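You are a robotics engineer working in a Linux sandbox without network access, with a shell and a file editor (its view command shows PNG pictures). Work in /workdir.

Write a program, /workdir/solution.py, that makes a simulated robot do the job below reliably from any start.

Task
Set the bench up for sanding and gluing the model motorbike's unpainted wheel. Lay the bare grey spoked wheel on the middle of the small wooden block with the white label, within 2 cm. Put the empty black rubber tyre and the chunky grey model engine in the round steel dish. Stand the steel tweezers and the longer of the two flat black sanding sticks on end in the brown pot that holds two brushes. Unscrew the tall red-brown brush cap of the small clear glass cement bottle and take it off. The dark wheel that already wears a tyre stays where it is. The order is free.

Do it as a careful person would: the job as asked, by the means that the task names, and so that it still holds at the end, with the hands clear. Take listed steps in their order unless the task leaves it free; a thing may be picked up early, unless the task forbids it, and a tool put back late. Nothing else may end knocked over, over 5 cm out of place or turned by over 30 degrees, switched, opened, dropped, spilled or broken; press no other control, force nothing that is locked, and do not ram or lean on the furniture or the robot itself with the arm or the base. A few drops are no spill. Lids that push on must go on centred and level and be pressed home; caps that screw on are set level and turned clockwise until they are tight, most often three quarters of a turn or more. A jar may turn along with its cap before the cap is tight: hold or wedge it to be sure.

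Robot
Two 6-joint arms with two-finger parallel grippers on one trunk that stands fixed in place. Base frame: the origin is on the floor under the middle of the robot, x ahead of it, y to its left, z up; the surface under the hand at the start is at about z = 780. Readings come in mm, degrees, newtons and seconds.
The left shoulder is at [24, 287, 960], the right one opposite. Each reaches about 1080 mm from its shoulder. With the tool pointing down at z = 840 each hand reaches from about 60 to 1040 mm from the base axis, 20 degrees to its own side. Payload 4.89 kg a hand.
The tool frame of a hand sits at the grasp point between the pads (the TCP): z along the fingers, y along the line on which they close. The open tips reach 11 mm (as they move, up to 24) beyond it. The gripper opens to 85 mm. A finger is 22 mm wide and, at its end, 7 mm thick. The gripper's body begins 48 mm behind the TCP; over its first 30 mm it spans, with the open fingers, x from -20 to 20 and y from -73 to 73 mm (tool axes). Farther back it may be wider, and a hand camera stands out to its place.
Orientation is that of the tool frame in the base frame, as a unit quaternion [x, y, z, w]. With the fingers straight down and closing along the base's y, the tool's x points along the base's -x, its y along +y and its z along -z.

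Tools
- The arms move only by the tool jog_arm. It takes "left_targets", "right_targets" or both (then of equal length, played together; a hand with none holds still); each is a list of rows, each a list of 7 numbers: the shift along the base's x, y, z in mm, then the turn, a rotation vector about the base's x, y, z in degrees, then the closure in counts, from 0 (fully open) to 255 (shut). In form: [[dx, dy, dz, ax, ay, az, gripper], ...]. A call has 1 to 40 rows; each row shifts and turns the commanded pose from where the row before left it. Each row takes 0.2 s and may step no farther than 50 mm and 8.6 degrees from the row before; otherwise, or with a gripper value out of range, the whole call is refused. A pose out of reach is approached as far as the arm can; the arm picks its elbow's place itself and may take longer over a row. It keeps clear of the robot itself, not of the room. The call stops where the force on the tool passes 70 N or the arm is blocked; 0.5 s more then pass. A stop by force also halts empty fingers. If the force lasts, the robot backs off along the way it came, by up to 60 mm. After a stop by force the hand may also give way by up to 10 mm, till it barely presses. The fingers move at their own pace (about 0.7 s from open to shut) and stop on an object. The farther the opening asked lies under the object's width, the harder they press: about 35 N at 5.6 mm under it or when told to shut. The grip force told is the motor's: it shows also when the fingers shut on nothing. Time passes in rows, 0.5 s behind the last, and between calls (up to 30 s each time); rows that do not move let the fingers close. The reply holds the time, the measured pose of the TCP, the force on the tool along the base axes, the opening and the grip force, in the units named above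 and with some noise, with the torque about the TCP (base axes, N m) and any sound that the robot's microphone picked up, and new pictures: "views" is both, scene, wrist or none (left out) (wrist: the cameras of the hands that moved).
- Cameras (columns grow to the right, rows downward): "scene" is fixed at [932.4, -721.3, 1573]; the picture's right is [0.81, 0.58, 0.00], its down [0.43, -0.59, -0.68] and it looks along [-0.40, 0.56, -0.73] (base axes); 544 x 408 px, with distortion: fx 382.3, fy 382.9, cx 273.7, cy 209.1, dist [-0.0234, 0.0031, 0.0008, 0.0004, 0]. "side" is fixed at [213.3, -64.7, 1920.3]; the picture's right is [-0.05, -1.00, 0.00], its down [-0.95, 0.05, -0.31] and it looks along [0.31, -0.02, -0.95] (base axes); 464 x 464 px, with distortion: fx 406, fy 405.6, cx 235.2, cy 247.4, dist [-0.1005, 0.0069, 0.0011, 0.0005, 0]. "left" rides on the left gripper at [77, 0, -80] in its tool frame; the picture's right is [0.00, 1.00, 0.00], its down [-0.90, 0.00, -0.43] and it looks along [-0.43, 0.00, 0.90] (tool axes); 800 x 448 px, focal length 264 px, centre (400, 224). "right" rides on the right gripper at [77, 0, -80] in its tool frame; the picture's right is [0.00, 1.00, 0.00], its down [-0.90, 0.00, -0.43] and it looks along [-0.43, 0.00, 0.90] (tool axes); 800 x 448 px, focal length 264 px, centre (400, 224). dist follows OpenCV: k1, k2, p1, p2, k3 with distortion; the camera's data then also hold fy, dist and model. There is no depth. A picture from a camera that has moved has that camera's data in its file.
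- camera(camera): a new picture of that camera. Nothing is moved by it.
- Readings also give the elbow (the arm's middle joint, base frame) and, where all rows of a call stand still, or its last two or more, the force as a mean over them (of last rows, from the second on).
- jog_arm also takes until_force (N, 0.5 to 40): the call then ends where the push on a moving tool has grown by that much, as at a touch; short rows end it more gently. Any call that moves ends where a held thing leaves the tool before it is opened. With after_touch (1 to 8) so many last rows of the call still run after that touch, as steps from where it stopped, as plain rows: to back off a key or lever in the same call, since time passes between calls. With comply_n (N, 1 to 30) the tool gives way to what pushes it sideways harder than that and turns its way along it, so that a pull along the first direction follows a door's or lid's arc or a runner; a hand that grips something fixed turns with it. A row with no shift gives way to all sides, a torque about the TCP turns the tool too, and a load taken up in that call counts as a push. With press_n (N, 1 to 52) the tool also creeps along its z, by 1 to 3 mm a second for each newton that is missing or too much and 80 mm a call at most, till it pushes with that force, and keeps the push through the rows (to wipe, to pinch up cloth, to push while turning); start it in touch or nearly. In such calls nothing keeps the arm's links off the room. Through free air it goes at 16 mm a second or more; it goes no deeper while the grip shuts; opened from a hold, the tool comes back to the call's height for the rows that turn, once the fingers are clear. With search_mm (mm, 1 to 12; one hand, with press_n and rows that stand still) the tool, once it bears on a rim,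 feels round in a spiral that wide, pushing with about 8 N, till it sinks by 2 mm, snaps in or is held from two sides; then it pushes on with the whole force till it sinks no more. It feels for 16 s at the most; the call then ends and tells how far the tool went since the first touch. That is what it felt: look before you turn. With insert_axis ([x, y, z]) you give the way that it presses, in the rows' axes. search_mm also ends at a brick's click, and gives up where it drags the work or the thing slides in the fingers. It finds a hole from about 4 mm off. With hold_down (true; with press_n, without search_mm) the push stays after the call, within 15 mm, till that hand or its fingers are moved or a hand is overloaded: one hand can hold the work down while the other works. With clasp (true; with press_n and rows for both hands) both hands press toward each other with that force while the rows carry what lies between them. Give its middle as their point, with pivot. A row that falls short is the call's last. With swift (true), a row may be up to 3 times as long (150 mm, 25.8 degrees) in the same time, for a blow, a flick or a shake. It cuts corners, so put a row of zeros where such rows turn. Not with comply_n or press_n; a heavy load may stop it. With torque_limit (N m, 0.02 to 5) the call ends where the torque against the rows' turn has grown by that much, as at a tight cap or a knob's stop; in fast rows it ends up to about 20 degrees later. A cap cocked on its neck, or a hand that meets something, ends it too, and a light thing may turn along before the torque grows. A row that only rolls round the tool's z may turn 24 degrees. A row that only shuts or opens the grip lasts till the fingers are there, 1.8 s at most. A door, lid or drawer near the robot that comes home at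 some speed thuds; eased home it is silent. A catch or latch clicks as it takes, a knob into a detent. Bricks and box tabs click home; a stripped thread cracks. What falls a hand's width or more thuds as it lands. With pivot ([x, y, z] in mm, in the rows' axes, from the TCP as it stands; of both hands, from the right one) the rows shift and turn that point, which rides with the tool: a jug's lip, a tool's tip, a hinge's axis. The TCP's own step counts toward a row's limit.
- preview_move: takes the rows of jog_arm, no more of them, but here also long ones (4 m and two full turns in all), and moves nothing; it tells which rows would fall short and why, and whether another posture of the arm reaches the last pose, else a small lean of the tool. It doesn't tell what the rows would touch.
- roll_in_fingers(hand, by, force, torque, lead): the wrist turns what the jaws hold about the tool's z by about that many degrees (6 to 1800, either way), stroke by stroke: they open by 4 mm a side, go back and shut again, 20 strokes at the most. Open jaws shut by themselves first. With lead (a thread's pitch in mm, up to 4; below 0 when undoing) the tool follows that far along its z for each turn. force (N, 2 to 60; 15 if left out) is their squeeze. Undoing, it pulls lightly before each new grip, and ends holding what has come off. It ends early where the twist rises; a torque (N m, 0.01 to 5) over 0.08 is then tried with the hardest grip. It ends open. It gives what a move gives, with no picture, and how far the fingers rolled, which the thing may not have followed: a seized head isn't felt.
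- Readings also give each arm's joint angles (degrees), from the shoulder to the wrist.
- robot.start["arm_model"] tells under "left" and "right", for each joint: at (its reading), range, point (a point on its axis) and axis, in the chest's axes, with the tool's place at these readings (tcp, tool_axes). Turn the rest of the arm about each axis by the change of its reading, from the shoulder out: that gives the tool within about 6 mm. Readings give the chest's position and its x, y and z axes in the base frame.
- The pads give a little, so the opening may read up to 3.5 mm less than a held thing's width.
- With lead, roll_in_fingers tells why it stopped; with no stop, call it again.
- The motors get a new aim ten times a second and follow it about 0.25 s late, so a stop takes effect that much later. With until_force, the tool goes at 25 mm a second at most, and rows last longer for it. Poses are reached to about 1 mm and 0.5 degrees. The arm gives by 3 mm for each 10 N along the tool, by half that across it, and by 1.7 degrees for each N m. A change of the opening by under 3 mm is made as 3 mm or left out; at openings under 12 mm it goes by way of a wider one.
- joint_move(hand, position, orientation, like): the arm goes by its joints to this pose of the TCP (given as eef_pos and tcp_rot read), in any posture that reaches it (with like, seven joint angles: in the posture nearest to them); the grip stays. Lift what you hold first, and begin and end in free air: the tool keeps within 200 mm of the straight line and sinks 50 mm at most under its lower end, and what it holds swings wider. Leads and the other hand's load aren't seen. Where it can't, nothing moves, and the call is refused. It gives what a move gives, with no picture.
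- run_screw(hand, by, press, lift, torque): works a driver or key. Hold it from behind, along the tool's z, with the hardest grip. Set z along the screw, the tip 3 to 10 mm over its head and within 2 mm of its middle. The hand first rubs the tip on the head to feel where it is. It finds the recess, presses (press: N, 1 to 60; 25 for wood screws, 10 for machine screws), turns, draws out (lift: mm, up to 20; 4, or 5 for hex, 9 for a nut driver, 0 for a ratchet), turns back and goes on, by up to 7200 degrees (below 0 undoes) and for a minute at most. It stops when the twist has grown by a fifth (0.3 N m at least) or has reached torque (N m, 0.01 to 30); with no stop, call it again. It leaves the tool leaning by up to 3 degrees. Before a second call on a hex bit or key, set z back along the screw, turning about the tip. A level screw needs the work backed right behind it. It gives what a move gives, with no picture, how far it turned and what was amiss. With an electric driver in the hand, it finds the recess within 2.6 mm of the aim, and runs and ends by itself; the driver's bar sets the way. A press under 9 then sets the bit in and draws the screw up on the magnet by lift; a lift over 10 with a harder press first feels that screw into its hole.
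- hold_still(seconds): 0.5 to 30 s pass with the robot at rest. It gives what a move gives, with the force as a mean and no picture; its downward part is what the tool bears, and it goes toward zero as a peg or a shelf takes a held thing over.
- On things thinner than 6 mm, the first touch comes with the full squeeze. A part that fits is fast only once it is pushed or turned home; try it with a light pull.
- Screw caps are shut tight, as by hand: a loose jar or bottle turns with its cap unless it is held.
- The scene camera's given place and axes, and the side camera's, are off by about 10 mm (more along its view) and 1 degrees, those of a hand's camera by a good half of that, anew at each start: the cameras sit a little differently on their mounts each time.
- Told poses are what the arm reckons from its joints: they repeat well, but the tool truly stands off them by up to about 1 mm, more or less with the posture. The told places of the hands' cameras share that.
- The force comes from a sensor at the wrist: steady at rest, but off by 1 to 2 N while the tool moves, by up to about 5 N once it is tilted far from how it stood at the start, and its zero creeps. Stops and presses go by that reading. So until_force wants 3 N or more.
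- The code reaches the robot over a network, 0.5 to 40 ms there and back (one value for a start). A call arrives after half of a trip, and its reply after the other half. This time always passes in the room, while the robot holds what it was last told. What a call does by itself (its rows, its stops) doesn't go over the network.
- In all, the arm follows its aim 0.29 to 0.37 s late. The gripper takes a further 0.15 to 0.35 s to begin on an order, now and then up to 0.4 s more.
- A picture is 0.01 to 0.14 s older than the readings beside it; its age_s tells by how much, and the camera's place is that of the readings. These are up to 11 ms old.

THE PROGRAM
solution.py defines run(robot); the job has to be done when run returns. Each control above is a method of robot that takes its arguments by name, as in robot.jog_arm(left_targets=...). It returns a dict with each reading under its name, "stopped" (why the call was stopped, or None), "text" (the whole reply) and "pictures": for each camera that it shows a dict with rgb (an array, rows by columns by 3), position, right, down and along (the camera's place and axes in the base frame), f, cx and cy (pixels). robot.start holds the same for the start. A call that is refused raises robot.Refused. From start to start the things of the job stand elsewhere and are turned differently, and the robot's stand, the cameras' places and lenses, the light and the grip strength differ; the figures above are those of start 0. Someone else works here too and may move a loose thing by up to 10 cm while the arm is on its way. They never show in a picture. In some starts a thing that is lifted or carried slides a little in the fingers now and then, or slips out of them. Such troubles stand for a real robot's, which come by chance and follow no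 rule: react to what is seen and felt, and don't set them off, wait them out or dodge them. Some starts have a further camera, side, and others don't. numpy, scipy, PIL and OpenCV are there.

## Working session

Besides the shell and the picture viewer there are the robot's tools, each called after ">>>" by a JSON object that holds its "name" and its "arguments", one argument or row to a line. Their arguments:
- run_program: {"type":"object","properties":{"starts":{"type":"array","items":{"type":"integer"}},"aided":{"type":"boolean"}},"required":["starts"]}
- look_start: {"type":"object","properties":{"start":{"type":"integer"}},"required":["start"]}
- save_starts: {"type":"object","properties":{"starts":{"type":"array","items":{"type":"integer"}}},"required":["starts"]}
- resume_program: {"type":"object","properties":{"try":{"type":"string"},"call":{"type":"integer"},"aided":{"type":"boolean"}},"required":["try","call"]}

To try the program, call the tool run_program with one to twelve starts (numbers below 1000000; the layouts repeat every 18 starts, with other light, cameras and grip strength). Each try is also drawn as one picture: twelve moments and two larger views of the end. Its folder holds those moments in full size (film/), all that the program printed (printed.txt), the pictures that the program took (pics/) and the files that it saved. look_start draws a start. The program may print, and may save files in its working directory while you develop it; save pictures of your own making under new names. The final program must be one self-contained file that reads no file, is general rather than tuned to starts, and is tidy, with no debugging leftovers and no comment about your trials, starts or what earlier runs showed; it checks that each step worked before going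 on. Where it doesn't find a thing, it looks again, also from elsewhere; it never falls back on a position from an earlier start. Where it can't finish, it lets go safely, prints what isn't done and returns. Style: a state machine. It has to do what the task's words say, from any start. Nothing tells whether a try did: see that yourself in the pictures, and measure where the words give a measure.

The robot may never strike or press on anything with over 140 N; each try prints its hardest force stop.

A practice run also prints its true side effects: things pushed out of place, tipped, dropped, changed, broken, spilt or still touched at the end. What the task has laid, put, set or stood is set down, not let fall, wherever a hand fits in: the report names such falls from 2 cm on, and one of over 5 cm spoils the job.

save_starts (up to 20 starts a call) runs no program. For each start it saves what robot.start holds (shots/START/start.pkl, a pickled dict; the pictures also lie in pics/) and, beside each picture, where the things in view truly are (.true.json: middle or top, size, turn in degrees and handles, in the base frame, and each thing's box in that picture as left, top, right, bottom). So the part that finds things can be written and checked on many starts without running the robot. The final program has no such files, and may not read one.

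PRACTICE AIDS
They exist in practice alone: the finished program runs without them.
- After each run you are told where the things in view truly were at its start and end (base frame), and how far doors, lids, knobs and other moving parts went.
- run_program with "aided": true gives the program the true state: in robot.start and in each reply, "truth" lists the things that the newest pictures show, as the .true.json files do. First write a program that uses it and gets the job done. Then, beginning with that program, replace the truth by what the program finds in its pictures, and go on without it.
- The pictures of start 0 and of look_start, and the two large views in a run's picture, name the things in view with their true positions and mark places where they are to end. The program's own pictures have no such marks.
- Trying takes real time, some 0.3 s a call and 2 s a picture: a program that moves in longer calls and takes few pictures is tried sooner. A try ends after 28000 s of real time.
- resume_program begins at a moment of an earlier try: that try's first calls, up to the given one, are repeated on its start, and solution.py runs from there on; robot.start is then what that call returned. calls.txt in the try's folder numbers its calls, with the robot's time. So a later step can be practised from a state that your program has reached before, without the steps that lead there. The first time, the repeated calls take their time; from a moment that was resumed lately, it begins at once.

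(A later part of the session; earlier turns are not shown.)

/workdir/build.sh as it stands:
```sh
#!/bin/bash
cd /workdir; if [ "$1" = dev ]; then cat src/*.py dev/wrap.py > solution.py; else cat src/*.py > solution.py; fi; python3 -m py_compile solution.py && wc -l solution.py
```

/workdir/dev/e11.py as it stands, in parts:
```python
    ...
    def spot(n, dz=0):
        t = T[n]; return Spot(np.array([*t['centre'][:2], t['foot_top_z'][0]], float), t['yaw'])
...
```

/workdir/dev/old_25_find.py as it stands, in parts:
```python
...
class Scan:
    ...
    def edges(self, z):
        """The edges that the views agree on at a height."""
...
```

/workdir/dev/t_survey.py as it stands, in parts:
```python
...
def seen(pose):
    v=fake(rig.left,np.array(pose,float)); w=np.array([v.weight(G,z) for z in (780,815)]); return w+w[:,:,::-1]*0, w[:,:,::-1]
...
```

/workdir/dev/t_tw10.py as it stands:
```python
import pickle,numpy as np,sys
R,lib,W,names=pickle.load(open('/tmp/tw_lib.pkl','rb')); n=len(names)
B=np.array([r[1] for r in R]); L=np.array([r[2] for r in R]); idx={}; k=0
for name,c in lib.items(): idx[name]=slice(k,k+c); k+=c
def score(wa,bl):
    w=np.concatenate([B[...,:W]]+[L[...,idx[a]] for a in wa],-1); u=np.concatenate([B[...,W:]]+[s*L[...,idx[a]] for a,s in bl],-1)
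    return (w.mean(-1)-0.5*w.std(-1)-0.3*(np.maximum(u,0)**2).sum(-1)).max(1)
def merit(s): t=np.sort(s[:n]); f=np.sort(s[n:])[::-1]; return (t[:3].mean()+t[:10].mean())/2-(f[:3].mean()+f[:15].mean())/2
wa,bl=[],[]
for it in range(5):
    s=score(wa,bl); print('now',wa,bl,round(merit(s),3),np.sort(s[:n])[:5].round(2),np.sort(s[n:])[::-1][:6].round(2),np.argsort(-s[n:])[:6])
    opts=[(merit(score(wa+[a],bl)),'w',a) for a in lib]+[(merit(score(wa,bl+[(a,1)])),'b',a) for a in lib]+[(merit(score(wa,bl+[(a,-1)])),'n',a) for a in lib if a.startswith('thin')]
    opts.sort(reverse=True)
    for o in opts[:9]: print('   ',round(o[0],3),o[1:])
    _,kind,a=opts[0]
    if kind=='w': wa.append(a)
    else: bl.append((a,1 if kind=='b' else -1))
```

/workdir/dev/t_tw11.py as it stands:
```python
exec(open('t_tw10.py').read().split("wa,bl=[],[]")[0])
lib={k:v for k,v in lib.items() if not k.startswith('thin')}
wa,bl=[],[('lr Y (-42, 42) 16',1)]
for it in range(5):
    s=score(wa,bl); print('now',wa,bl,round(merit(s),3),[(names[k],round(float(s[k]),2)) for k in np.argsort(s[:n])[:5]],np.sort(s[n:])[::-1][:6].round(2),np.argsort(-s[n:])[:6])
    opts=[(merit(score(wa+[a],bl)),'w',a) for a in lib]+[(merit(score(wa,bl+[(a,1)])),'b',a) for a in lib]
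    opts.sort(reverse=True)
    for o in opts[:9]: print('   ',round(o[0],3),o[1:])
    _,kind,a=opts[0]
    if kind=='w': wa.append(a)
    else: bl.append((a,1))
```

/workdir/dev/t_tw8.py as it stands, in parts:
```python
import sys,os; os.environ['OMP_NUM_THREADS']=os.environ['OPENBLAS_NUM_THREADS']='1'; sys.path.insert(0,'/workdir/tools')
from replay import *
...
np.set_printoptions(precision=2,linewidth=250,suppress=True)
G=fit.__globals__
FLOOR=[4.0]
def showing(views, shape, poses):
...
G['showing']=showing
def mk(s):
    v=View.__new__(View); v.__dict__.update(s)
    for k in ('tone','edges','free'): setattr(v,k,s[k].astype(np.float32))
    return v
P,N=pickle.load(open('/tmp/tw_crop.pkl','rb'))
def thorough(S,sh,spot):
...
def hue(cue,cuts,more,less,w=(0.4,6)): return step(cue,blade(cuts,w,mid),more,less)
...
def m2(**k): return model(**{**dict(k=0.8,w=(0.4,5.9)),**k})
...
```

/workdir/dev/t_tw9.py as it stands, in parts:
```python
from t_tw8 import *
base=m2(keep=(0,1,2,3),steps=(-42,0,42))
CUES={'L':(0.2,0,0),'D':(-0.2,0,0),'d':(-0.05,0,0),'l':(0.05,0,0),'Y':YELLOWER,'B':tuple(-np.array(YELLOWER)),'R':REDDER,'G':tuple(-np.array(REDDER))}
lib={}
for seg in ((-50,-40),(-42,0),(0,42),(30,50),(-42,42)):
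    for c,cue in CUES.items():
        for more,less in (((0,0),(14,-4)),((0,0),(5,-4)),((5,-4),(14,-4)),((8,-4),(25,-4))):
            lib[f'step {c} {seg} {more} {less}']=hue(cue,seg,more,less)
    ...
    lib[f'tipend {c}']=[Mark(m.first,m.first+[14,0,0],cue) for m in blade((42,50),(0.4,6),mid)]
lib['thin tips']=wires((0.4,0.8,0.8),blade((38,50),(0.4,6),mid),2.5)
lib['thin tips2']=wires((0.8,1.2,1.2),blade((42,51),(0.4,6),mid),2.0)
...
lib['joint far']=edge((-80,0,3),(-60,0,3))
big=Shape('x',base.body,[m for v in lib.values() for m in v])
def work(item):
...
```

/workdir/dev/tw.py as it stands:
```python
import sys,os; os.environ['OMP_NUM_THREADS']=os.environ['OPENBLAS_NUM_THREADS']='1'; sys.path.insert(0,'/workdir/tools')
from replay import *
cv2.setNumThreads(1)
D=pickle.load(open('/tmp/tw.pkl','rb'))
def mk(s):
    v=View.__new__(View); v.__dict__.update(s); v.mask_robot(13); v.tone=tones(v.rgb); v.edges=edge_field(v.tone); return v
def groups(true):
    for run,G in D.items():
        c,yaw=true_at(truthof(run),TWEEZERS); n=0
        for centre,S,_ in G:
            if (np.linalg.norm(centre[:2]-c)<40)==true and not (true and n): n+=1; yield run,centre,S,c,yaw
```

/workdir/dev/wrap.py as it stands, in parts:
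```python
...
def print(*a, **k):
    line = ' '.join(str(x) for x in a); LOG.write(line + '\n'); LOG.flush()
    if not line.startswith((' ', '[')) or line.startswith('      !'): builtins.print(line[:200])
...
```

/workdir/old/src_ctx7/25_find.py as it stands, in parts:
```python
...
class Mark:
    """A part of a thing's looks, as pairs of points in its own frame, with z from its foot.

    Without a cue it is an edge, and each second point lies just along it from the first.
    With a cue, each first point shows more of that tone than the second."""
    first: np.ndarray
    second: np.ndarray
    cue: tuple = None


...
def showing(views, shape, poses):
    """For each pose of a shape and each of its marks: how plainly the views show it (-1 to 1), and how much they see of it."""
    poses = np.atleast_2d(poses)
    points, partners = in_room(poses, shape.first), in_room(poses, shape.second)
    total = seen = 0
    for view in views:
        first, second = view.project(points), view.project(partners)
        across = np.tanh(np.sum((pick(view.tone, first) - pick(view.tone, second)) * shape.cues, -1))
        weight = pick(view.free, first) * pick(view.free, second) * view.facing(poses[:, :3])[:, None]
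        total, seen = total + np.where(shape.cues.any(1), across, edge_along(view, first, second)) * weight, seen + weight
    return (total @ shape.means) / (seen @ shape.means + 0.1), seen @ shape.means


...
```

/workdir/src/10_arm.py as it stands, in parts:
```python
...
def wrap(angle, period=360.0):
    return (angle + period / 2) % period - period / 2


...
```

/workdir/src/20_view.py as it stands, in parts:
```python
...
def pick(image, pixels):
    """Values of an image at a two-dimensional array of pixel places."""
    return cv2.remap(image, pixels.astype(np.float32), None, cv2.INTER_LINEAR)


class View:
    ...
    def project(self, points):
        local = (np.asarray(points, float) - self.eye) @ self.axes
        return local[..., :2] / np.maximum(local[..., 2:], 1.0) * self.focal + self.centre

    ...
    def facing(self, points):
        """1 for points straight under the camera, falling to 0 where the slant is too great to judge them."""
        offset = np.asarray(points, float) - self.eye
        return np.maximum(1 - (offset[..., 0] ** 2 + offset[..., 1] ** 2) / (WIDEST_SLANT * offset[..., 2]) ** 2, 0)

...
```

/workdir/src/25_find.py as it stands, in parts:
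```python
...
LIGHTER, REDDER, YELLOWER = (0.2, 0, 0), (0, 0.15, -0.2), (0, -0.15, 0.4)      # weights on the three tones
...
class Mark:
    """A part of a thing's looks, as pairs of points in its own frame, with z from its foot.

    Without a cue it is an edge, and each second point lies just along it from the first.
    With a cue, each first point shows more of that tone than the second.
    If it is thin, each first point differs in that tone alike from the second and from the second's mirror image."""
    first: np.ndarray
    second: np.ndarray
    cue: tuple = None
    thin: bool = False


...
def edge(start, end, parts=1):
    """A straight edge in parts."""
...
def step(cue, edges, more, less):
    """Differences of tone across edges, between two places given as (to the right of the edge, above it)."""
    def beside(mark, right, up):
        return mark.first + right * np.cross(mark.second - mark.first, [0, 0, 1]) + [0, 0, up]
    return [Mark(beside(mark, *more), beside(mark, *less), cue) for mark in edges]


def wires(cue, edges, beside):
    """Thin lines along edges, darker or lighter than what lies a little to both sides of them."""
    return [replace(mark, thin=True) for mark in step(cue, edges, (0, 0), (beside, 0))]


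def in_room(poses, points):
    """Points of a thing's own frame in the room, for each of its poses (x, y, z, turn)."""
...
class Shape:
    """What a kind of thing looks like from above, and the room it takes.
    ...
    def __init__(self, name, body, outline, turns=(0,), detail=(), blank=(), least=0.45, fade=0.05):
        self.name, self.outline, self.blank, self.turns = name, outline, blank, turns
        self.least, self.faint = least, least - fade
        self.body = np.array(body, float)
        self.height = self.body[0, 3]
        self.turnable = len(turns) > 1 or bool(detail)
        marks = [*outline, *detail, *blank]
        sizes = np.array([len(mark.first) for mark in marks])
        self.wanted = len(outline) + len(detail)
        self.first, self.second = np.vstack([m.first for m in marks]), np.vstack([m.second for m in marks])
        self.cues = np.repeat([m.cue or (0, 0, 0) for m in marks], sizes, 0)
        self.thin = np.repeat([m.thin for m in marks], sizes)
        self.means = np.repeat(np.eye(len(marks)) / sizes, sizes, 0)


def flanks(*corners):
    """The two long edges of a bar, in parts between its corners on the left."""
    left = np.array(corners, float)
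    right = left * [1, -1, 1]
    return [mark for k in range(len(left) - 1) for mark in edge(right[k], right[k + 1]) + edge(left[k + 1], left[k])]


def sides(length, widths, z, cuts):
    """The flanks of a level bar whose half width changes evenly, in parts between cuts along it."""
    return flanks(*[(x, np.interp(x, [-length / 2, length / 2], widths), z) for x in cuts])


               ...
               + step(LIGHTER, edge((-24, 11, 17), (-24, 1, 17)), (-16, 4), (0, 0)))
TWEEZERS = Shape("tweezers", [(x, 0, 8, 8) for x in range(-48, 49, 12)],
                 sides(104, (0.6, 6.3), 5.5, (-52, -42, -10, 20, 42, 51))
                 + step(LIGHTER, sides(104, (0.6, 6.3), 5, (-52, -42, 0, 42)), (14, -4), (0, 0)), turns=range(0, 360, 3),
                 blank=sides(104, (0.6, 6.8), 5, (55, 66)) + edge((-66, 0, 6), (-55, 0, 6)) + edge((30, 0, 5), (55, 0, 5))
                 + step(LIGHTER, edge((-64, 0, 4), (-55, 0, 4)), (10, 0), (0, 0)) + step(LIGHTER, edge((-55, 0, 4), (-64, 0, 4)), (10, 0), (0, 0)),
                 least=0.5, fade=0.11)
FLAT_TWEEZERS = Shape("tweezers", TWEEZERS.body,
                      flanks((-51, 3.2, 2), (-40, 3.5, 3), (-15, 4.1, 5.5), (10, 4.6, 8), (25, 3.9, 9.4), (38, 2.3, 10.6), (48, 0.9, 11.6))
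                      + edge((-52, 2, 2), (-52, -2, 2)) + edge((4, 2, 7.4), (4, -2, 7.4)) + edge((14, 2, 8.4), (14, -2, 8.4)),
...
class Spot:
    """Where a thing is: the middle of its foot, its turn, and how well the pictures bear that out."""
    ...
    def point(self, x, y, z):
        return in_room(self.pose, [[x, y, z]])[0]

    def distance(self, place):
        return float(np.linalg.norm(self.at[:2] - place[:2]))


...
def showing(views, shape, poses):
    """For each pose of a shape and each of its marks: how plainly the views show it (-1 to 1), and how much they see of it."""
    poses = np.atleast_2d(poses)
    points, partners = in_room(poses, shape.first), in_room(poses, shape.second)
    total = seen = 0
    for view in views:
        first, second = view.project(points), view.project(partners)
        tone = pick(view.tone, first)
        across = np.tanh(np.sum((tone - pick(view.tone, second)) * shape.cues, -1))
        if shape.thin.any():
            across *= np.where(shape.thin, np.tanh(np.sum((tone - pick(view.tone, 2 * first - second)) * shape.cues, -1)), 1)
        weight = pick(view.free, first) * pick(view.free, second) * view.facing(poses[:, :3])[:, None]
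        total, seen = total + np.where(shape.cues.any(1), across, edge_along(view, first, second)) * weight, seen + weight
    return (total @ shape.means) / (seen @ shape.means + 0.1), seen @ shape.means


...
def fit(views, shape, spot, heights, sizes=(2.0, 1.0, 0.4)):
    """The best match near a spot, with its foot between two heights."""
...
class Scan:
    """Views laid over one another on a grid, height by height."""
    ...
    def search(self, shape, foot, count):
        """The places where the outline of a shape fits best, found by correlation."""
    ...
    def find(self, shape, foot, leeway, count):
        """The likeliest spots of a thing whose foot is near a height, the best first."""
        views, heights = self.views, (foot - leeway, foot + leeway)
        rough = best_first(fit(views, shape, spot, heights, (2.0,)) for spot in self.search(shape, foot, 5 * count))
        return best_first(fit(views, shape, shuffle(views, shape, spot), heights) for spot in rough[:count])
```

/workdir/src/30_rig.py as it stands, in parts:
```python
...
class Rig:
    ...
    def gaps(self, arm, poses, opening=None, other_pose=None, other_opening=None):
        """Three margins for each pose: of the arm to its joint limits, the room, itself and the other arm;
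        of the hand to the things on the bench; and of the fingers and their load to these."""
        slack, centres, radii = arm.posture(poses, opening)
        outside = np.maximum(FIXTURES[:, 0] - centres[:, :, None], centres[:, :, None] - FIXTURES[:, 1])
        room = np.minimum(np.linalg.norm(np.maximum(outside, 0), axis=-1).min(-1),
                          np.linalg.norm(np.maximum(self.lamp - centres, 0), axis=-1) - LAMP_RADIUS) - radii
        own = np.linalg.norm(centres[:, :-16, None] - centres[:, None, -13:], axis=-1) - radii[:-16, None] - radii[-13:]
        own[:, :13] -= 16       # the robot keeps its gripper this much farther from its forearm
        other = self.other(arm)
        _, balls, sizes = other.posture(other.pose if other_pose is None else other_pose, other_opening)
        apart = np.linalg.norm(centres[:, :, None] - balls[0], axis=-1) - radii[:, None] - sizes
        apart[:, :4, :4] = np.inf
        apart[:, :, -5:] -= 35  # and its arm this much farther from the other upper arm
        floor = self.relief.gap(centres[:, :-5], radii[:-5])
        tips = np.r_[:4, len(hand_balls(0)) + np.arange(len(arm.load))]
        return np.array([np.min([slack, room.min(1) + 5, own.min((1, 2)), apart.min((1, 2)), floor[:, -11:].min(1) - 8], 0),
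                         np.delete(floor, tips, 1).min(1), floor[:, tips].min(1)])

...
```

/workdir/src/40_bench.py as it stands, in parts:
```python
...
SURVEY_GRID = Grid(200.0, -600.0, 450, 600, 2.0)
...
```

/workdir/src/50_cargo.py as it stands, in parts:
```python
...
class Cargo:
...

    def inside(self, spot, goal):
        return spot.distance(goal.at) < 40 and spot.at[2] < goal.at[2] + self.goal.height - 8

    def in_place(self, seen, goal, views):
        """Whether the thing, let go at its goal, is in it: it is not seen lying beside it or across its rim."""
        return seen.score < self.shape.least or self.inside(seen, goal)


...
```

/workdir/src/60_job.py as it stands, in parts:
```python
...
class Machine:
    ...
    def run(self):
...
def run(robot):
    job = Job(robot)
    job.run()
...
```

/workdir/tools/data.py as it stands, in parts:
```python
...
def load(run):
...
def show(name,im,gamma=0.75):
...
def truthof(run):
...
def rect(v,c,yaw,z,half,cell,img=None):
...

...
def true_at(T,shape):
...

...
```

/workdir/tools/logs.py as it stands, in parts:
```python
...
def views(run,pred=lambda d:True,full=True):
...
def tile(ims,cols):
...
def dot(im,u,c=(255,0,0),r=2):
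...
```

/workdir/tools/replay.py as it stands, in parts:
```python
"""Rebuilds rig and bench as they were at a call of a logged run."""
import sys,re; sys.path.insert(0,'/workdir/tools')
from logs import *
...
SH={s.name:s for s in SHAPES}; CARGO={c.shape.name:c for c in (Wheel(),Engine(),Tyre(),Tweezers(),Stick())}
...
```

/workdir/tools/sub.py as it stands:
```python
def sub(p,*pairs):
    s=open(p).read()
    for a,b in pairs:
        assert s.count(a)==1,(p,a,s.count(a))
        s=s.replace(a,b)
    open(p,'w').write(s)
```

```bash
cd /workdir; cp -r src old/src_ctx8; python3 - <<'E'
import sys; sys.path.insert(0,'tools')
from sub import sub
s=open('src/25_find.py').read()
old=s[s.index('TWEEZERS = Shape('):s.index('FLAT_TWEEZERS = ')]
sub('src/25_find.py',
('''    With a cue, each first point shows more of that tone than the second.
    If it is thin, each first point differs in that tone alike from the second and from the second's mirror image."""''','''    With a cue, each first point shows more of that tone than the second."""'''),
('''    thin: bool = False
''',''),
('''def wires(cue, edges, beside):
    """Thin lines along edges, darker or lighter than what lies a little to both sides of them."""
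    return [replace(mark, thin=True) for mark in step(cue, edges, (0, 0), (beside, 0))]


''',''),
('''        self.thin = np.repeat([m.thin for m in marks], sizes)
''',''),
('''        tone = pick(view.tone, first)
        across = np.tanh(np.sum((tone - pick(view.tone, second)) * shape.cues, -1))
        if shape.thin.any():
            across *= np.where(shape.thin, np.tanh(np.sum((tone - pick(view.tone, 2 * first - second)) * shape.cues, -1)), 1)
''','''        across = np.tanh(np.sum((pick(view.tone, first) - pick(view.tone, second)) * shape.cues, -1))
'''),
(old,'''TWEEZERS = Shape("tweezers", [(x, 0, 8, 8) for x in range(-48, 49, 12)],
                 flanks((-52, 0.4, 6.2), (-42, 0.9, 6.6), (-10, 2.6, 7.7), (20, 4.2, 8.2), (42, 5.4, 6.8), (51, 5.9, 6))
                 + step(LIGHTER, sides(104, (0.6, 6.3), 5, (-42, 0, 42)), (14, -4), (0, 0)), turns=range(0, 360, 3),
                 blank=sides(104, (0.6, 6.8), 5, (55, 66)) + edge((-66, 0, 6), (-55, 0, 6)) + edge((30, 0, 5), (55, 0, 5))
                 + step(YELLOWER, flanks((-42, 0, 1), (42, 0, 1)), (16, 0), (-16, 0))
                 + step(YELLOWER, sides(104, (0.4, 6), 4.5, (-42, 42)), (0, 0), (14, -4))
                 + step(LIGHTER, flanks((42, 0, 5), (52, 0, 5)), (0, 0), (14, -4)), least=0.5, fade=0.11)
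'''))
E
./build.sh dev; cat > dev/t_sv.py <<'E'
"""Survey sightings of a shape in logged runs."""
import sys,os,glob; os.environ['OMP_NUM_THREADS']=os.environ['OPENBLAS_NUM_THREADS']='1'; sys.path.insert(0,'/workdir/tools')
from replay import *
import multiprocessing as mp
cv2.setNumThreads(1)
sh=SH[sys.argv[1]]
def one(run):
    V=[d['v'] for d in views(run,lambda d:d['tag']=='survey:' and abs(d['pose'][4])<60)]
    for v in V: v.rgb=v.rgb.astype(np.uint8)
    T=truthof(run); c,yaw=true_at(T,sh); sc=Scan(V,SURVEY_GRID); t0=time.time(); F=sc.find(sh,782,4,8); t=time.time()-t0
    C=sc.search(sh,782,100); rank=([f.distance(c)<14 for f in C]+[True]).index(True); G=fit(V,sh,Spot(np.array([*c,783]),yaw),(778,786))
    tr=[f for f in F if f.distance(c)<16]; fa=[f for f in F if f.distance(c)>=16]
    return f"{run} L{int(run.split('start')[1])%18} rank {rank} true {tr[0].score if tr else 0:.2f} turn {wrap(tr[0].turn-yaw) if tr else 0:.0f} G {G.score:.2f} false {[(f.at[:2].round().astype(int).tolist(),round(f.score,2)) for f in fa[:3]]} {t:.0f}s"
runs=[f.split('/')[-2] for f in sorted(glob.glob('/workdir/runs/0[2-9]*/log.pkl')) if int(f.split('/')[-2][:3])>=int(sys.argv[2])]
with mp.Pool(2,maxtasksperchild=1) as p:
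    for r in p.imap(one,runs): print(r,flush=True)
E
timeout 570 python3 dev/t_sv.py tweezers 24
```

```text
2005 solution.py
024_start110 L2 rank 0 true 0.75 turn 1 G 0.75 false [([739, 389], 0.6), ([774, -326], 0.55), ([774, -332], 0.55)] 16s
024_start111 L3 rank 4 true 0.72 turn 0 G 0.72 false [([690, 238], 0.49), ([700, 282], 0.44), ([844, 255], 0.4)] 18s
024_start112 L4 rank 2 true 0.66 turn 1 G 0.66 false [([689, 340], 0.54), ([720, -356], 0.51), ([1041, -259], 0.5)] 11s
025_start113 L5 rank 2 true 0.55 turn 2 G 0.55 false [([1039, -307], 0.53), ([692, 290], 0.5), ([725, -364], 0.46)] 12s
025_start114 L6 rank 1 true 0.73 turn 0 G 0.73 false [([690, 240], 0.48), ([725, -397], 0.46), ([699, 284], 0.42)] 16s
025_start115 L7 rank 2 true 0.74 turn 0 G 0.74 false [([316, 143], 0.47), ([640, 240], 0.44), ([795, 257], 0.44)] 20s
026_start116 L8 rank 1 true 0.69 turn -1 G 0.69 false [([788, 188], 0.45), ([793, 233], 0.42), ([532, 128], 0.41)] 30s
026_start117 L9 rank 1 true 0.69 turn -0 G 0.69 false [([690, 340], 0.55), ([1038, -260], 0.51), ([694, 386], 0.51)] 24s
026_start118 L10 rank 1 true 0.69 turn -0 G 0.69 false [([690, 240], 0.47), ([724, -414], 0.45), ([699, 284], 0.42)] 35s
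027_start118 L10 rank 1 true 0.69 turn 0 G 0.70 false [([686, 240], 0.46), ([724, -406], 0.45), ([699, 284], 0.42)] 32s
027_start119 L11 rank 9 true 0.73 turn -1 G 0.73 false [([993, -306], 0.54), ([993, -306], 0.53), ([385, 234], 0.5)] 22s
027_start120 L12 rank 1 true 0.59 turn 173 G 0.64 false [([772, -383], 0.57), ([740, 340], 0.57), ([775, -406], 0.49)] 29s
028_start121 L13 rank 0 true 0.76 turn -1 G 0.75 false [([823, -331], 0.56), ([788, 389], 0.53), ([564, 360], 0.48)] 22s
028_start122 L14 rank 0 true 0.76 turn -0 G 0.76 false [([321, 373], 0.53), ([991, -310], 0.52), ([642, 290], 0.48)] 33s
028_start123 L15 rank 2 true 0.69 turn -1 G 0.69 false [([740, 289], 0.53), ([769, -428], 0.52), ([770, -387], 0.51)] 26s
029_start124 L16 rank 3 true 0.59 turn -173 G 0.59 false [([639, 341], 0.57), ([993, -258], 0.55), ([648, 384], 0.5)] 30s
029_start125 L17 rank 5 true 0.69 turn -0 G 0.69 false [([741, 238], 0.49), ([750, 282], 0.46), ([353, 395], 0.41)] 35s
029_start126 L0 rank 1 true 0.74 turn 1 G 0.74 false [([792, 240], 0.5), ([799, 284], 0.45), ([1007, 58], 0.42)] 25s
030_start127 L1 rank 15 true 0.60 turn 0 G 0.59 false [([639, 240], 0.46), ([679, -394], 0.45), ([352, 318], 0.42)] 24s
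030_start128 L2 rank 0 true 0.75 turn 1 G 0.75 false [([739, 390], 0.53), ([772, -331], 0.52), ([1089, -210], 0.49)] 27s
030_start129 L3 rank 4 true 0.77 turn -0 G 0.77 false [([699, 282], 0.48), ([728, -400], 0.47), ([689, 238], 0.47)] 27s
031_start130 L4 rank 1 true 0.57 turn 173 G 0.66 false [([1040, -257], 0.5), ([690, 342], 0.5), ([724, -404], 0.49)] 27s
031_start131 L5 rank 8 true 0.51 turn 1 G 0.51 false [([722, -426], 0.54), ([687, 289], 0.53), ([1043, -309], 0.53)] 25s
031_start132 L6 rank 1 true 0.68 turn 0 G 0.68 false [([690, 240], 0.49), ([699, 284], 0.43), ([387, 345], 0.41)] 35s
032_start133 L7 rank 4 true 0.72 turn -0 G 0.72 false [([672, -508], 0.48), ([637, 240], 0.48), ([794, 258], 0.43)] 28s
032_start134 L8 rank 1 true 0.72 turn -1 G 0.72 false [([787, 189], 0.46), ([799, 234], 0.45), ([535, 127], 0.4)] 35s
032_start135 L9 rank 2 true 0.70 turn -0 G 0.70 false [([690, 340], 0.56), ([692, 386], 0.55), ([1039, -263], 0.51)] 37s
```

```bash
cd /workdir; cat > dev/v_sv.py <<'E'
import sys; sys.path.insert(0,'/workdir/tools')
from replay import *
np.set_printoptions(precision=2)
run=sys.argv[1]; V=[d['v'] for d in views(run,lambda d:d['tag']=='survey:' and abs(d['pose'][4])<60)]
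sc=Scan(V,SURVEY_GRID); F=sc.find(TWEEZERS,782,4,8); ims=[]
for f in F:
    print(f.pose,round(f.score,2),showing(V,TWEEZERS,f.pose)[0][0])
    R=[rect(v,f.at,f.turn,f.at[2]+4.5,(110,40),0.35) for v in V if v.facing(f.at)>0]; W=[v.facing(f.at) for v in V if v.facing(f.at)>0]
    im=sum(r[0]*r[1][...,None]*w**3 for r,w in zip(R,W))/(sum(r[1]*w**3 for r,w in zip(R,W))[...,None]+1e-9); im=im.astype(np.float32); cv2.putText(im,f"{f.at[:2].round()} {f.score:.2f}",(2,12),0,0.45,(255,0,0))
    for x,y in ((-52,0),(30,5),(30,-5),(50,6),(50,-6)): dot(im,[((x+110)/0.35,(40-y)/0.35)],(255,0,0),1)
    ims.append(im)
show('a',tile(ims,2),0.7)
E
timeout 300 python3 dev/v_sv.py 024_start110
```

```text
[ 774.4   106.03  782.6  -175.4 ] 0.75 [ 0.76  0.72  0.73  0.69  1.05  0.71  1.04  0.77  0.78  0.59  0.81  0.99  0.95  0.99  0.07 -0.08 -0.01  0.08 -0.07  0.07 -0.12  0.01 -0.71 -0.27]
[ 739.03  389.45  781.4  -177.  ] 0.6 [ 0.88  0.74  0.91  0.49  0.73  0.44  0.79  0.82  0.55  0.51  0.86  0.89  0.78  0.61 -0.07 -0.01 -0.5   0.34  0.02 -0.02 -0.14 -0.   -0.83 -0.91]
[ 773.84 -326.31  778.     96.  ] 0.55 [ 0.81  0.7   0.89  0.77  0.73  0.58  0.89  0.65  0.76  0.65  0.9   0.49  0.94  0.48  0.29  0.29  0.33  0.23 -0.05  0.05 -0.39 -0.1   0.17 -0.14]
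[ 774.34 -332.49  778.     97.18] 0.55 [ 0.78  0.7   0.88  0.8   0.7   0.61  0.88  0.62  0.76  0.56  0.88  0.48  0.93  0.49  0.28  0.24  0.33  0.3  -0.05  0.05 -0.39 -0.1   0.08 -0.29]
[742.18 432.74 781.4   -1.28] 0.47 [ 0.63  0.73  0.52  0.83  0.44  0.65  0.64  0.72 -0.13  0.49  0.84  0.82  0.5   0.81 -0.44  0.04 -0.09  0.21 -0.07  0.07 -0.01 -0.26 -0.42 -0.6 ]
[ 778.5  -255.83  778.   -103.92] 0.46 [ 0.83  0.54  0.87  0.77  0.42  0.85  0.49  0.92  0.42  0.78  0.5   0.7   0.28  0.97  0.13  0.33  0.26  0.37  0.04 -0.04 -0.16 -0.35 -0.49 -0.19]
[ 778.85 -366.72  778.    104.3 ] 0.46 [ 0.81  0.69  0.84  0.82  0.74  0.43  0.85  0.29  0.68  0.57  0.84  0.38  0.84  0.37  0.28  0.14  0.25  0.41 -0.05  0.05 -0.4  -0.03 -0.2  -0.24]
[ 777.75 -264.73  778.   -103.48] 0.44 [ 0.83  0.56  0.89  0.67  0.47  0.8   0.5   0.91  0.38  0.71  0.6   0.63  0.34  0.95  0.16  0.3   0.33  0.43  0.05 -0.05 -0.2  -0.34 -0.56 -0.25]
```

View /workdir/view/a.png

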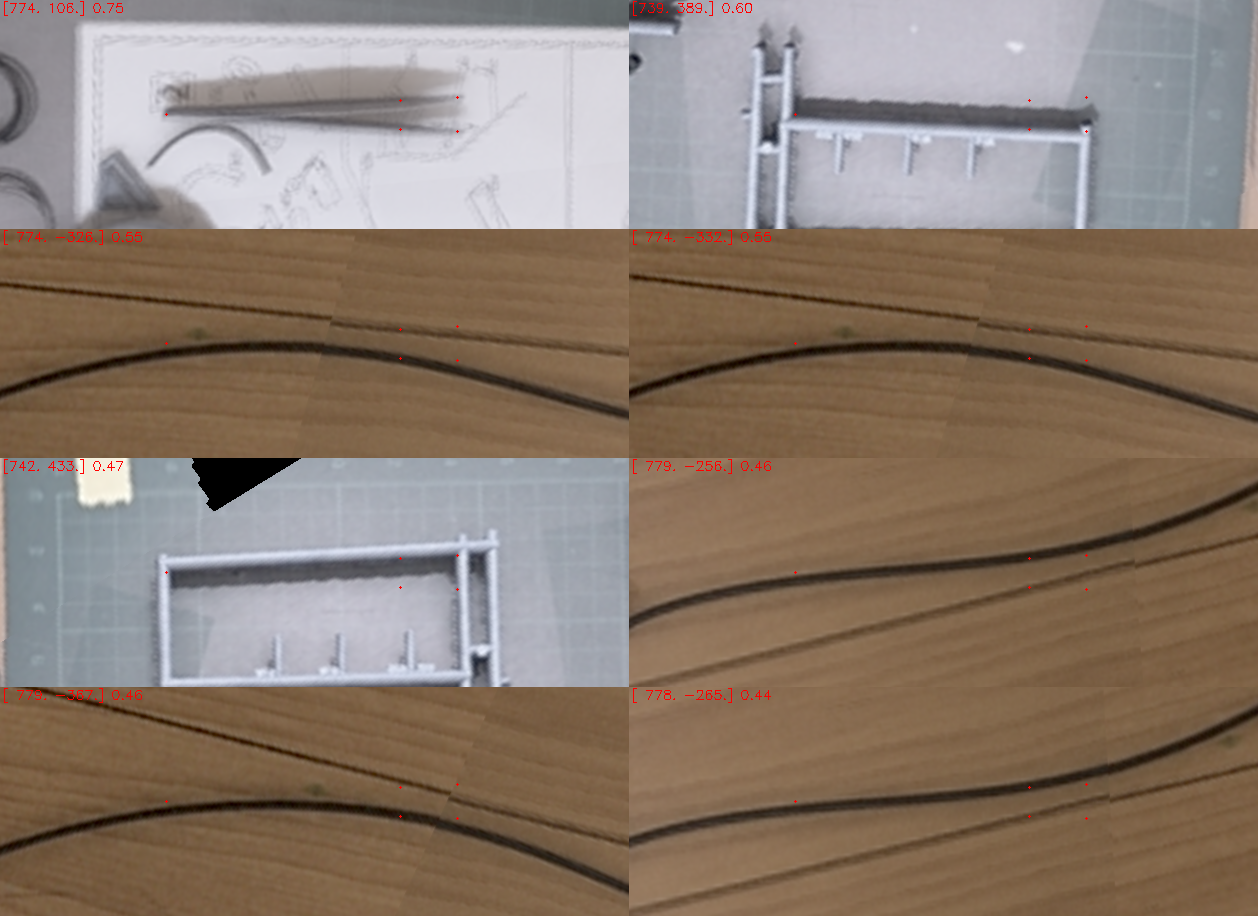

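```bash
cd /workdir; cat dev/mk_tw3.py; cat > dev/mk_tw4.py <<'E'
"""Hard false sightings and the true one from the logged surveys, cropped."""
import sys,os,glob; os.environ['OMP_NUM_THREADS']=os.environ['OPENBLAS_NUM_THREADS']='1'; sys.path.insert(0,'/workdir/tools')
from replay import *
import multiprocessing as mp
cv2.setNumThreads(1)
def crop(V,f):
    out=[]
    for v in sorted([v for v in V if v.facing(f.at)>0],key=lambda v:-v.facing(f.at))[:6]:
        u=v.project(np.array([f.point(x,y,z) for x in (-92,92) for y in (-42,42) for z in (-5,15)])); lo=np.maximum(u.min(0).astype(int),0); hi=np.minimum(u.max(0).astype(int)+1,v.rgb.shape[1::-1])
        if (hi-lo).min()<5: continue
        s=np.s_[lo[1]:hi[1],lo[0]:hi[0]]
        out.append(dict(eye=v.eye,axes=v.axes,focal=v.focal,centre=v.centre-lo,rgb=v.rgb[s].astype(np.uint8),tone=v.tone[s].astype(np.float16),edges=v.edges[s].astype(np.float16),free=v.free[s].astype(np.float16)))
    return out
def one(run):
    V=[d['v'] for d in views(run,lambda d:d['tag']=='survey:' and abs(d['pose'][4])<60)]
    for v in V: v.rgb=v.rgb.astype(np.uint8)
    T=truthof(run); c,yaw=true_at(T,TWEEZERS); F=Scan(V,SURVEY_GRID).find(TWEEZERS,782,4,8); fa=[]
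    for f in F:
        if f.distance(c)>30 and all(f.distance(g.at)>20 for g in fa): fa.append(f)
    return (run+'s',crop(V,Spot(np.r_[c,782],yaw)),c,yaw,783.5),[(run+'s',crop(V,f),f.pose) for f in fa[:3]]
runs=[f.split('/')[-2] for f in sorted(glob.glob('/workdir/runs/0[2-9]*/log.pkl')) if int(f.split('/')[-2][:3])>=24]
with mp.Pool(2,maxtasksperchild=1) as p: R=p.map(one,runs,1)
pickle.dump(([r[0] for r in R],[n for r in R for n in r[1]]),open('/tmp/tw_crop_s.pkl','wb')); print(len(R))
E
timeout 1500 python3 dev/mk_tw4.py; ls -la /tmp/tw_crop_s.pkl
```

```text
"""Cropped views around each true and false candidate."""
from tw import *
def crop(s,at):
    v=mk(s); u=v.project(np.array([[at[0]+a,at[1]+b,787] for a in (-80,80) for b in (-80,80)]))
    lo=np.clip(u.min(0),0,[790,438]).astype(int); hi=np.clip(u.max(0),lo+8,[800,448]).astype(int); w=np.s_[lo[1]:hi[1],lo[0]:hi[0]]
    return dict(eye=v.eye,axes=v.axes,focal=v.focal,centre=v.centre-lo,tone=v.tone[w].astype(np.float16),edges=v.edges[w].astype(np.float16),free=v.free[w].astype(np.uint8),rgb=v.rgb[w].copy())
P=[(run,[crop(s,c) for s in S],c,yaw,truthof(run)['steel tweezers']['centre'][2]-4.5) for run,_,S,c,yaw in groups(True)]
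N=pickle.load(open('/tmp/tw_false.pkl','rb')); N=sorted(N,key=lambda n:-n[3][0][1])[:60]
N=[(run,[crop(s,F[0][0]) for s in S],F[0][0]) for run,_,S,F in N]
pickle.dump((P,N),open('/tmp/tw_crop.pkl','wb'))
30
-rw-r--r-- 1 agent agent 197026488 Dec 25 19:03 /tmp/tw_crop_s.pkl
```

```bash
cd /workdir/dev; python3 - <<'E'
s=open('t_tw8.py').read()
a=s.index("G=fit.__globals__"); b=s.index("def mk(s):")
s=s[:a]+s[b:]
s=s.replace("P,N=pickle.load(open('/tmp/tw_crop.pkl','rb'))","P,N=pickle.load(open('/tmp/tw_crop.pkl','rb')); P2,N2=pickle.load(open('/tmp/tw_crop_s.pkl','rb')); P+=P2; N+=N2")
open('t_tw8.py','w').write(s)
s=open('t_tw9.py').read()
s=s.replace("base=m2(keep=(0,1,2,3),steps=(-42,0,42))","base=TWEEZERS")
s='\n'.join(l for l in s.split('\n') if not l.startswith("lib['thin"))
s=s.replace("big=Shape(","""lib['rep tips']=TWEEZERS.blank[:2]; lib['rep joint']=TWEEZERS.blank[2:3]; lib['rep crotch']=TWEEZERS.blank[3:4]
lib['rep2 ends']=TWEEZERS.blank[:3]*2
lib['past wide']=flanks((56,7,3),(70,9.5,3)); lib['past narrow']=flanks((56,5.5,3),(70,5.5,3))
lib['joint sides']=flanks((-68,2.5,3),(-56,2.5,3))
for c in 'Ll':
  for seg in ((-42,42),(-42,0)):
    for a in (2.5,4,6): lib[f'bar {c} {seg} {a}']=hue(CUES[c],seg,(a,0),(a+12,-4))
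for c in 'Dd':
  for a in (0,2): lib[f'on {c} {a}']=step(CUES[c],flanks((57,6.5+a,2),(68,7+a,2)),(0,0),(5,0))
big=Shape(""")
s=s.replace("for c,cue in CUES.items():\n        for more","for c,cue in [(c,CUES[c]) for c in 'LDdlY']:\n        for more").replace("((-50,-40),(-42,0),(0,42),(30,50),(-42,42))","((-50,-40),(-42,0),(30,50),(-42,42))")
open('t_tw9.py','w').write(s)
s=open('t_tw11.py').read().replace("wa,bl=[],[('lr Y (-42, 42) 16',1)]","wa,bl=[],[]").replace("if not k.startswith('thin')","if ' B' not in k")
open('t_tw11.py','w').write(s)
E
time timeout 570 python3 t_tw9.py;  timeout 300 python3 t_tw11.py
```

```text
222 5195
Still running in the background as job /tmp/bash_jobs.1000/136252a433eb (pid 7385).
real	9m22.538s
user	12m41.138s
sys	0m30.629s
```

```bash
sleep 20; cat /tmp/bash_jobs.1000/136252a433eb/stdout; ls -la /tmp/tw_lib.pkl; free -m; ps aux --sort=-%cpu | head -5
```

```text
222 5195
-rw-r--r-- 1 agent agent 93834340 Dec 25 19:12 /tmp/tw_lib.pkl
               total        used        free      shared  buff/cache   available
Mem:            3984         557        3042          13         620        3426
Swap:              0           0           0
USER       PID %CPU %MEM    VSZ   RSS TTY      STAT START   TIME COMMAND
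root        53  1.5  0.0      0     0 ?        S    04:24  14:07 [kswapd0]
root      6809  1.4  0.0      0     0 ?        I    18:26   0:39 [kdamond.0]
```

```bash
cd /workdir; python3 - <<'E'
import sys; sys.path.insert(0,'tools')
from sub import sub
sub('src/50_cargo.py',('''    def in_place(self, seen, goal, views):
        return seen.score > self.shape.least and seen.distance(goal.at) < 12
''','''    def inside(self, spot, goal):
        return spot.distance(goal.at) < 12

    def in_place(self, seen, goal, views):
        return seen.score > self.shape.least and self.inside(seen, goal)
'''))
sub('src/30_rig.py',('''        own[:, :13] -= 16       # the robot keeps its gripper this much farther from its forearm
''','''        own[:, :13] -= 16       # the robot keeps its gripper this much farther from its forearm
        folded = np.linalg.norm(centres[:, -16, None] - centres[:, -5:], axis=-1) - radii[-16] - radii[-5:] - 50
'''),('own.min((1, 2)), apart','own.min((1, 2)), folded.min(1), apart'))
E
sleep 120; cat /tmp/bash_jobs.1000/136252a433eb/stdout; cat dev/t_plan2.py
```

```text
222 5195
now [] [] -0.04 [('131s', 0.5), ('113s', 0.53), ('113', 0.54), ('127s', 0.57), ('124s', 0.57)] [0.61 0.61 0.61 0.58 0.57 0.57] [144  60 141 105 138 147]
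    0.019 ('b', 'par (-42, 0) 6 0')
    0.014 ('b', 'par (-42, 42) 6 0')
    0.002 ('w', 'crotch G')
    -0.002 ('w', 'crotch2 G')
    -0.003 ('w', 'step Y (-42, 42) (5, -4) (14, -4)')
    -0.005 ('w', 'step Y (-42, 0) (5, -4) (14, -4)')
    -0.008 ('w', 'past G')
    -0.008 ('w', 'par (30, 50) 10 8')
    -0.008 ('b', 'par (-50, -40) 3 0')
now [] [('par (-42, 0) 6 0', 1)] 0.019 [('131s', 0.47), ('113s', 0.51), ('113', 0.53), ('127s', 0.53), ('132s', 0.54)] [0.52 0.52 0.51 0.51 0.5  0.5 ] [147 126  60  97  93 141]
    0.032 ('w', 'step d (-42, 42) (0, 0) (14, -4)')
    0.032 ('b', 'past edge')
    0.032 ('w', 'step D (-42, 0) (0, 0) (14, -4)')
    0.031 ('w', 'step D (-42, 42) (0, 0) (14, -4)')
    0.028 ('w', 'step d (-42, 0) (0, 0) (14, -4)')
    0.024 ('b', 'past narrow')
    0.023 ('b', 'step L (-50, -40) (5, -4) (14, -4)')
    0.023 ('b', 'step L (30, 50) (5, -4) (14, -4)')
    0.022 ('w', 'step Y (-42, 0) (5, -4) (14, -4)')
now ['step d (-42, 42) (0, 0) (14, -4)'] [('par (-42, 0) 6 0', 1)] 0.032 [('131s', 0.46), ('113s', 0.49), ('134s', 0.5), ('113', 0.51), ('127s', 0.51)] [0.48 0.47 0.46 0.46 0.46 0.45] [ 98   1  60 147 140 141]
    0.04 ('b', 'past edge')
    0.04 ('b', 'tipend Y')
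    0.039 ('b', 'past narrow')
    0.039 ('b', 'step L (-50, -40) (5, -4) (14, -4)')
    0.037 ('b', 'step Y (30, 50) (0, 0) (14, -4)')
    0.037 ('b', 'step Y (30, 50) (0, 0) (5, -4)')
    0.036 ('b', 'step Y (-42, 42) (0, 0) (14, -4)')
    0.036 ('b', 'lr Y (-42, 0) 16')
    0.036 ('b', 'step Y (30, 50) (5, -4) (14, -4)')
now ['step d (-42, 42) (0, 0) (14, -4)'] [('par (-42, 0) 6 0', 1), ('past edge', 1)] 0.04 [('131s', 0.46), ('113s', 0.49), ('134s', 0.49), ('113', 0.51), ('127s', 0.51)] [0.48 0.46 0.45 0.45 0.44 0.44] [ 98  60 141  97   1  91]
    0.051 ('b', 'par (-42, 0) 6 14')
    0.049 ('b', 'tipend Y')
    0.048 ('b', 'step L (-50, -40) (5, -4) (14, -4)')
    0.048 ('b', 'step Y (30, 50) (0, 0) (14, -4)')
    0.046 ('b', 'step L (30, 50) (5, -4) (14, -4)')
    0.046 ('b', 'step Y (30, 50) (5, -4) (14, -4)')
    0.046 ('b', 'step l (-50, -40) (0, 0) (14, -4)')
    0.045 ('b', 'lr Y (-42, 0) 16')
    0.045 ('b', 'step Y (30, 50) (0, 0) (5, -4)')
now ['step d (-42, 42) (0, 0) (14, -4)'] [('par (-42, 0) 6 0', 1), ('past edge', 1), ('par (-42, 0) 6 14', 1)] 0.051 [('131s', 0.41), ('113s', 0.43), ('123s', 0.44), ('134s', 0.45), ('134', 0.45)] [0.4  0.4  0.39 0.39 0.38 0.38] [ 60  97  91   1  22 133]
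    0.06 ('b', 'step L (30, 50) (5, -4) (14, -4)')
    0.06 ('w', 'step D (30, 50) (5, -4) (14, -4)')
    0.06 ('b', 'bar L (-42, 42) 4')
    0.059 ('b', 'bar L (-42, 0) 4')
    0.057 ('w', 'step d (30, 50) (5, -4) (14, -4)')
    0.057 ('b', 'bar L (-42, 42) 2.5')
    0.056 ('b', 'bar L (-42, 0) 6')
    0.056 ('b', 'bar L (-42, 0) 2.5')
    0.056 ('w', 'par (30, 50) 6 0')
import sys,os; os.environ['OMP_NUM_THREADS']=os.environ['OPENBLAS_NUM_THREADS']='1'; sys.path.insert(0,'tools')
from data import *
import multiprocessing as mp
class Fake:
    def __init__(s,k): s.start=start(k)
jit=float(sys.argv[2])
def route(rig,arm,goal):
    r=next(rig.routes(arm,arm.pose,goal),None)
    if r is None: raise Setback(f'noroute {arm.name} {arm.pose.round()} {np.round(goal)}')
    arm.pose=np.array(goal,float); return r
def one(k):
    rng=np.random.default_rng(int(sys.argv[1])*100+k)
    T=truth(k); 
    if 'dish' in T: T['steel parts dish']=dict(centre=T['dish']['top'],yaw=0)
    rig=Rig(Fake(k)); B=Bench(rig); B.heights[:]=MAT; rig.left.pose=rig.left.rest; rig.right.pose=rig.right.rest
    bot=np.array(T['glass cement bottle']['centre'][:2]); rig.lamp=np.array([*(bot+[-89,601]),1168])
    for xy,r,z in ((bot+[-254,-197],35,830),(bot+[-199,-81],45,820)): B.heights[np.linalg.norm(BENCH_GRID.points()-xy,axis=-1)<r]=z
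    for sh in SHAPES:
        if NAMES[sh.name] not in T: print('missing',k,sh.name); continue
        c,yaw=true_at(T,sh); B.spots[sh]=Spot(np.array([*c,780 if sh in (BLOCK,DISH,POT) else 783.])+jit*heading(rng.uniform(0,360)),yaw+(rng.uniform(-180,180) if jit else 0))
    out=[]; t0=time.time(); B.shape_relief()
    def look(sh):
        v=next(B.viewpoints(B.spots[sh].point(0,0,sh.height*.8)),None)
        if v is None: raise Setback('noview '+sh.name)
        route(rig,rig.other(v[0]),rig.other(v[0]).rest)
        for p in v[1]: route(rig,v[0],p)
    for c in (Wheel(),Engine(),Tyre(),Tweezers(),Stick()):
        try:
            look(c.goal); look(c.shape)
            taken=[s for o,s in B.placed.items() if o.goal is c.goal]
            B.shape_relief(c.shape); g=choose_grasp(rig,c,B.spots[c.shape],B.spots[c.goal],taken,[])
            if g is None: raise Setback('nograsp')
            gp=rig.gaps(g.arm,g.pose,c.gape,rig.other(g.arm).rest)[:,0]; B.shape_relief()
            route(rig,rig.other(g.arm),rig.other(g.arm).rest); g.arm.opening=c.gape; route(rig,g.arm,rig.above(g.arm,g.pose,20))
            B.remove(c.shape); g.arm.load=c.balls(g); g.arm.opening=c.width
            s=choose_seat(rig,c,g,B.spots[c.goal],taken)
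            if s is None: raise Setback('noseat')
            sp=rig.gaps(g.arm,s.pose)[:,0]
            g.arm.pose=raised(g.pose,15); r=route(rig,g.arm,rig.above(g.arm,s.pose,20)); g.arm.pose=drawn_back(s.pose,45); g.arm.load=NO_LOAD
            crowd=c.goal is POT and any(abs(wrap(bearing(s.offset)-t))<60 for t in taken)
            B.placed[c]=bearing(s.offset); B.shape_relief(); look(c.goal)
            out.append(f"{g.arm.name[0]} t{g.pose[4]:.0f} {min(gp[0],sp[0]):.0f}/{min(gp[1],sp[1]):.0f}{'D' if len(r)>3 else ''}{' CROWD' if crowd else ''}"+(f" o{np.linalg.norm(s.offset[:2]):.0f}" if c.goal is POT else ''))
        except (Setback,KeyError) as e: out.append('FAIL '+str(e)[:90]); rig.left.load=rig.right.load=NO_LOAD; rig.left.pose=rig.left.rest; rig.right.pose=rig.right.rest
    try:
        look(BOTTLE)
        B.shape_relief(BOTTLE); hs=choose_hands(rig,B.spots[BOTTLE],[]); B.shape_relief()
        if hs is None: raise Setback(f'nohands {B.spots[BOTTLE].at.round()}')
        h,y,t,mid=hs; route(rig,t,t.rest); h.opening=62; route(rig,h,drawn_back(holding_pose(B.spots[BOTTLE],y),55))
        h.pose=holding_pose(B.spots[BOTTLE],y); h.opening=41; t.opening=41; tg=rig.gaps(t,[turning_pose(B.spots[BOTTLE],mid+d) for d in (-30,0,30)])[0].min()
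        out.append(f"hold {h.name[0]} {y:.0f}/{mid:.0f} {tg:.0f} {rig.gaps(h,h.pose,41,t.rest)[0,0]:.0f}"); route(rig,t,rig.above(t,turning_pose(B.spots[BOTTLE],mid-30),45))
        t.pose=turning_pose(B.spots[BOTTLE],mid+30,55); h.pose=drawn_back(h.pose,55); route(rig,h,h.rest)
        p=choose_cap_rest(rig,t,B.spots[BOTTLE],[]); r=route(rig,t,raised(p,18)); out.append(f"{(p[:2]-B.spots[BOTTLE].at[:2]).round()}{'D' if len(r)>3 else ''}"); look(BOTTLE)
    except Setback as e: out.append('FAIL '+str(e)[:90])
    return f"{k} {' | '.join(out)} {time.time()-t0:.0f}s"
with mp.Pool(2) as p:
    for line in p.imap(one,range(18)): print(line,flush=True)
```

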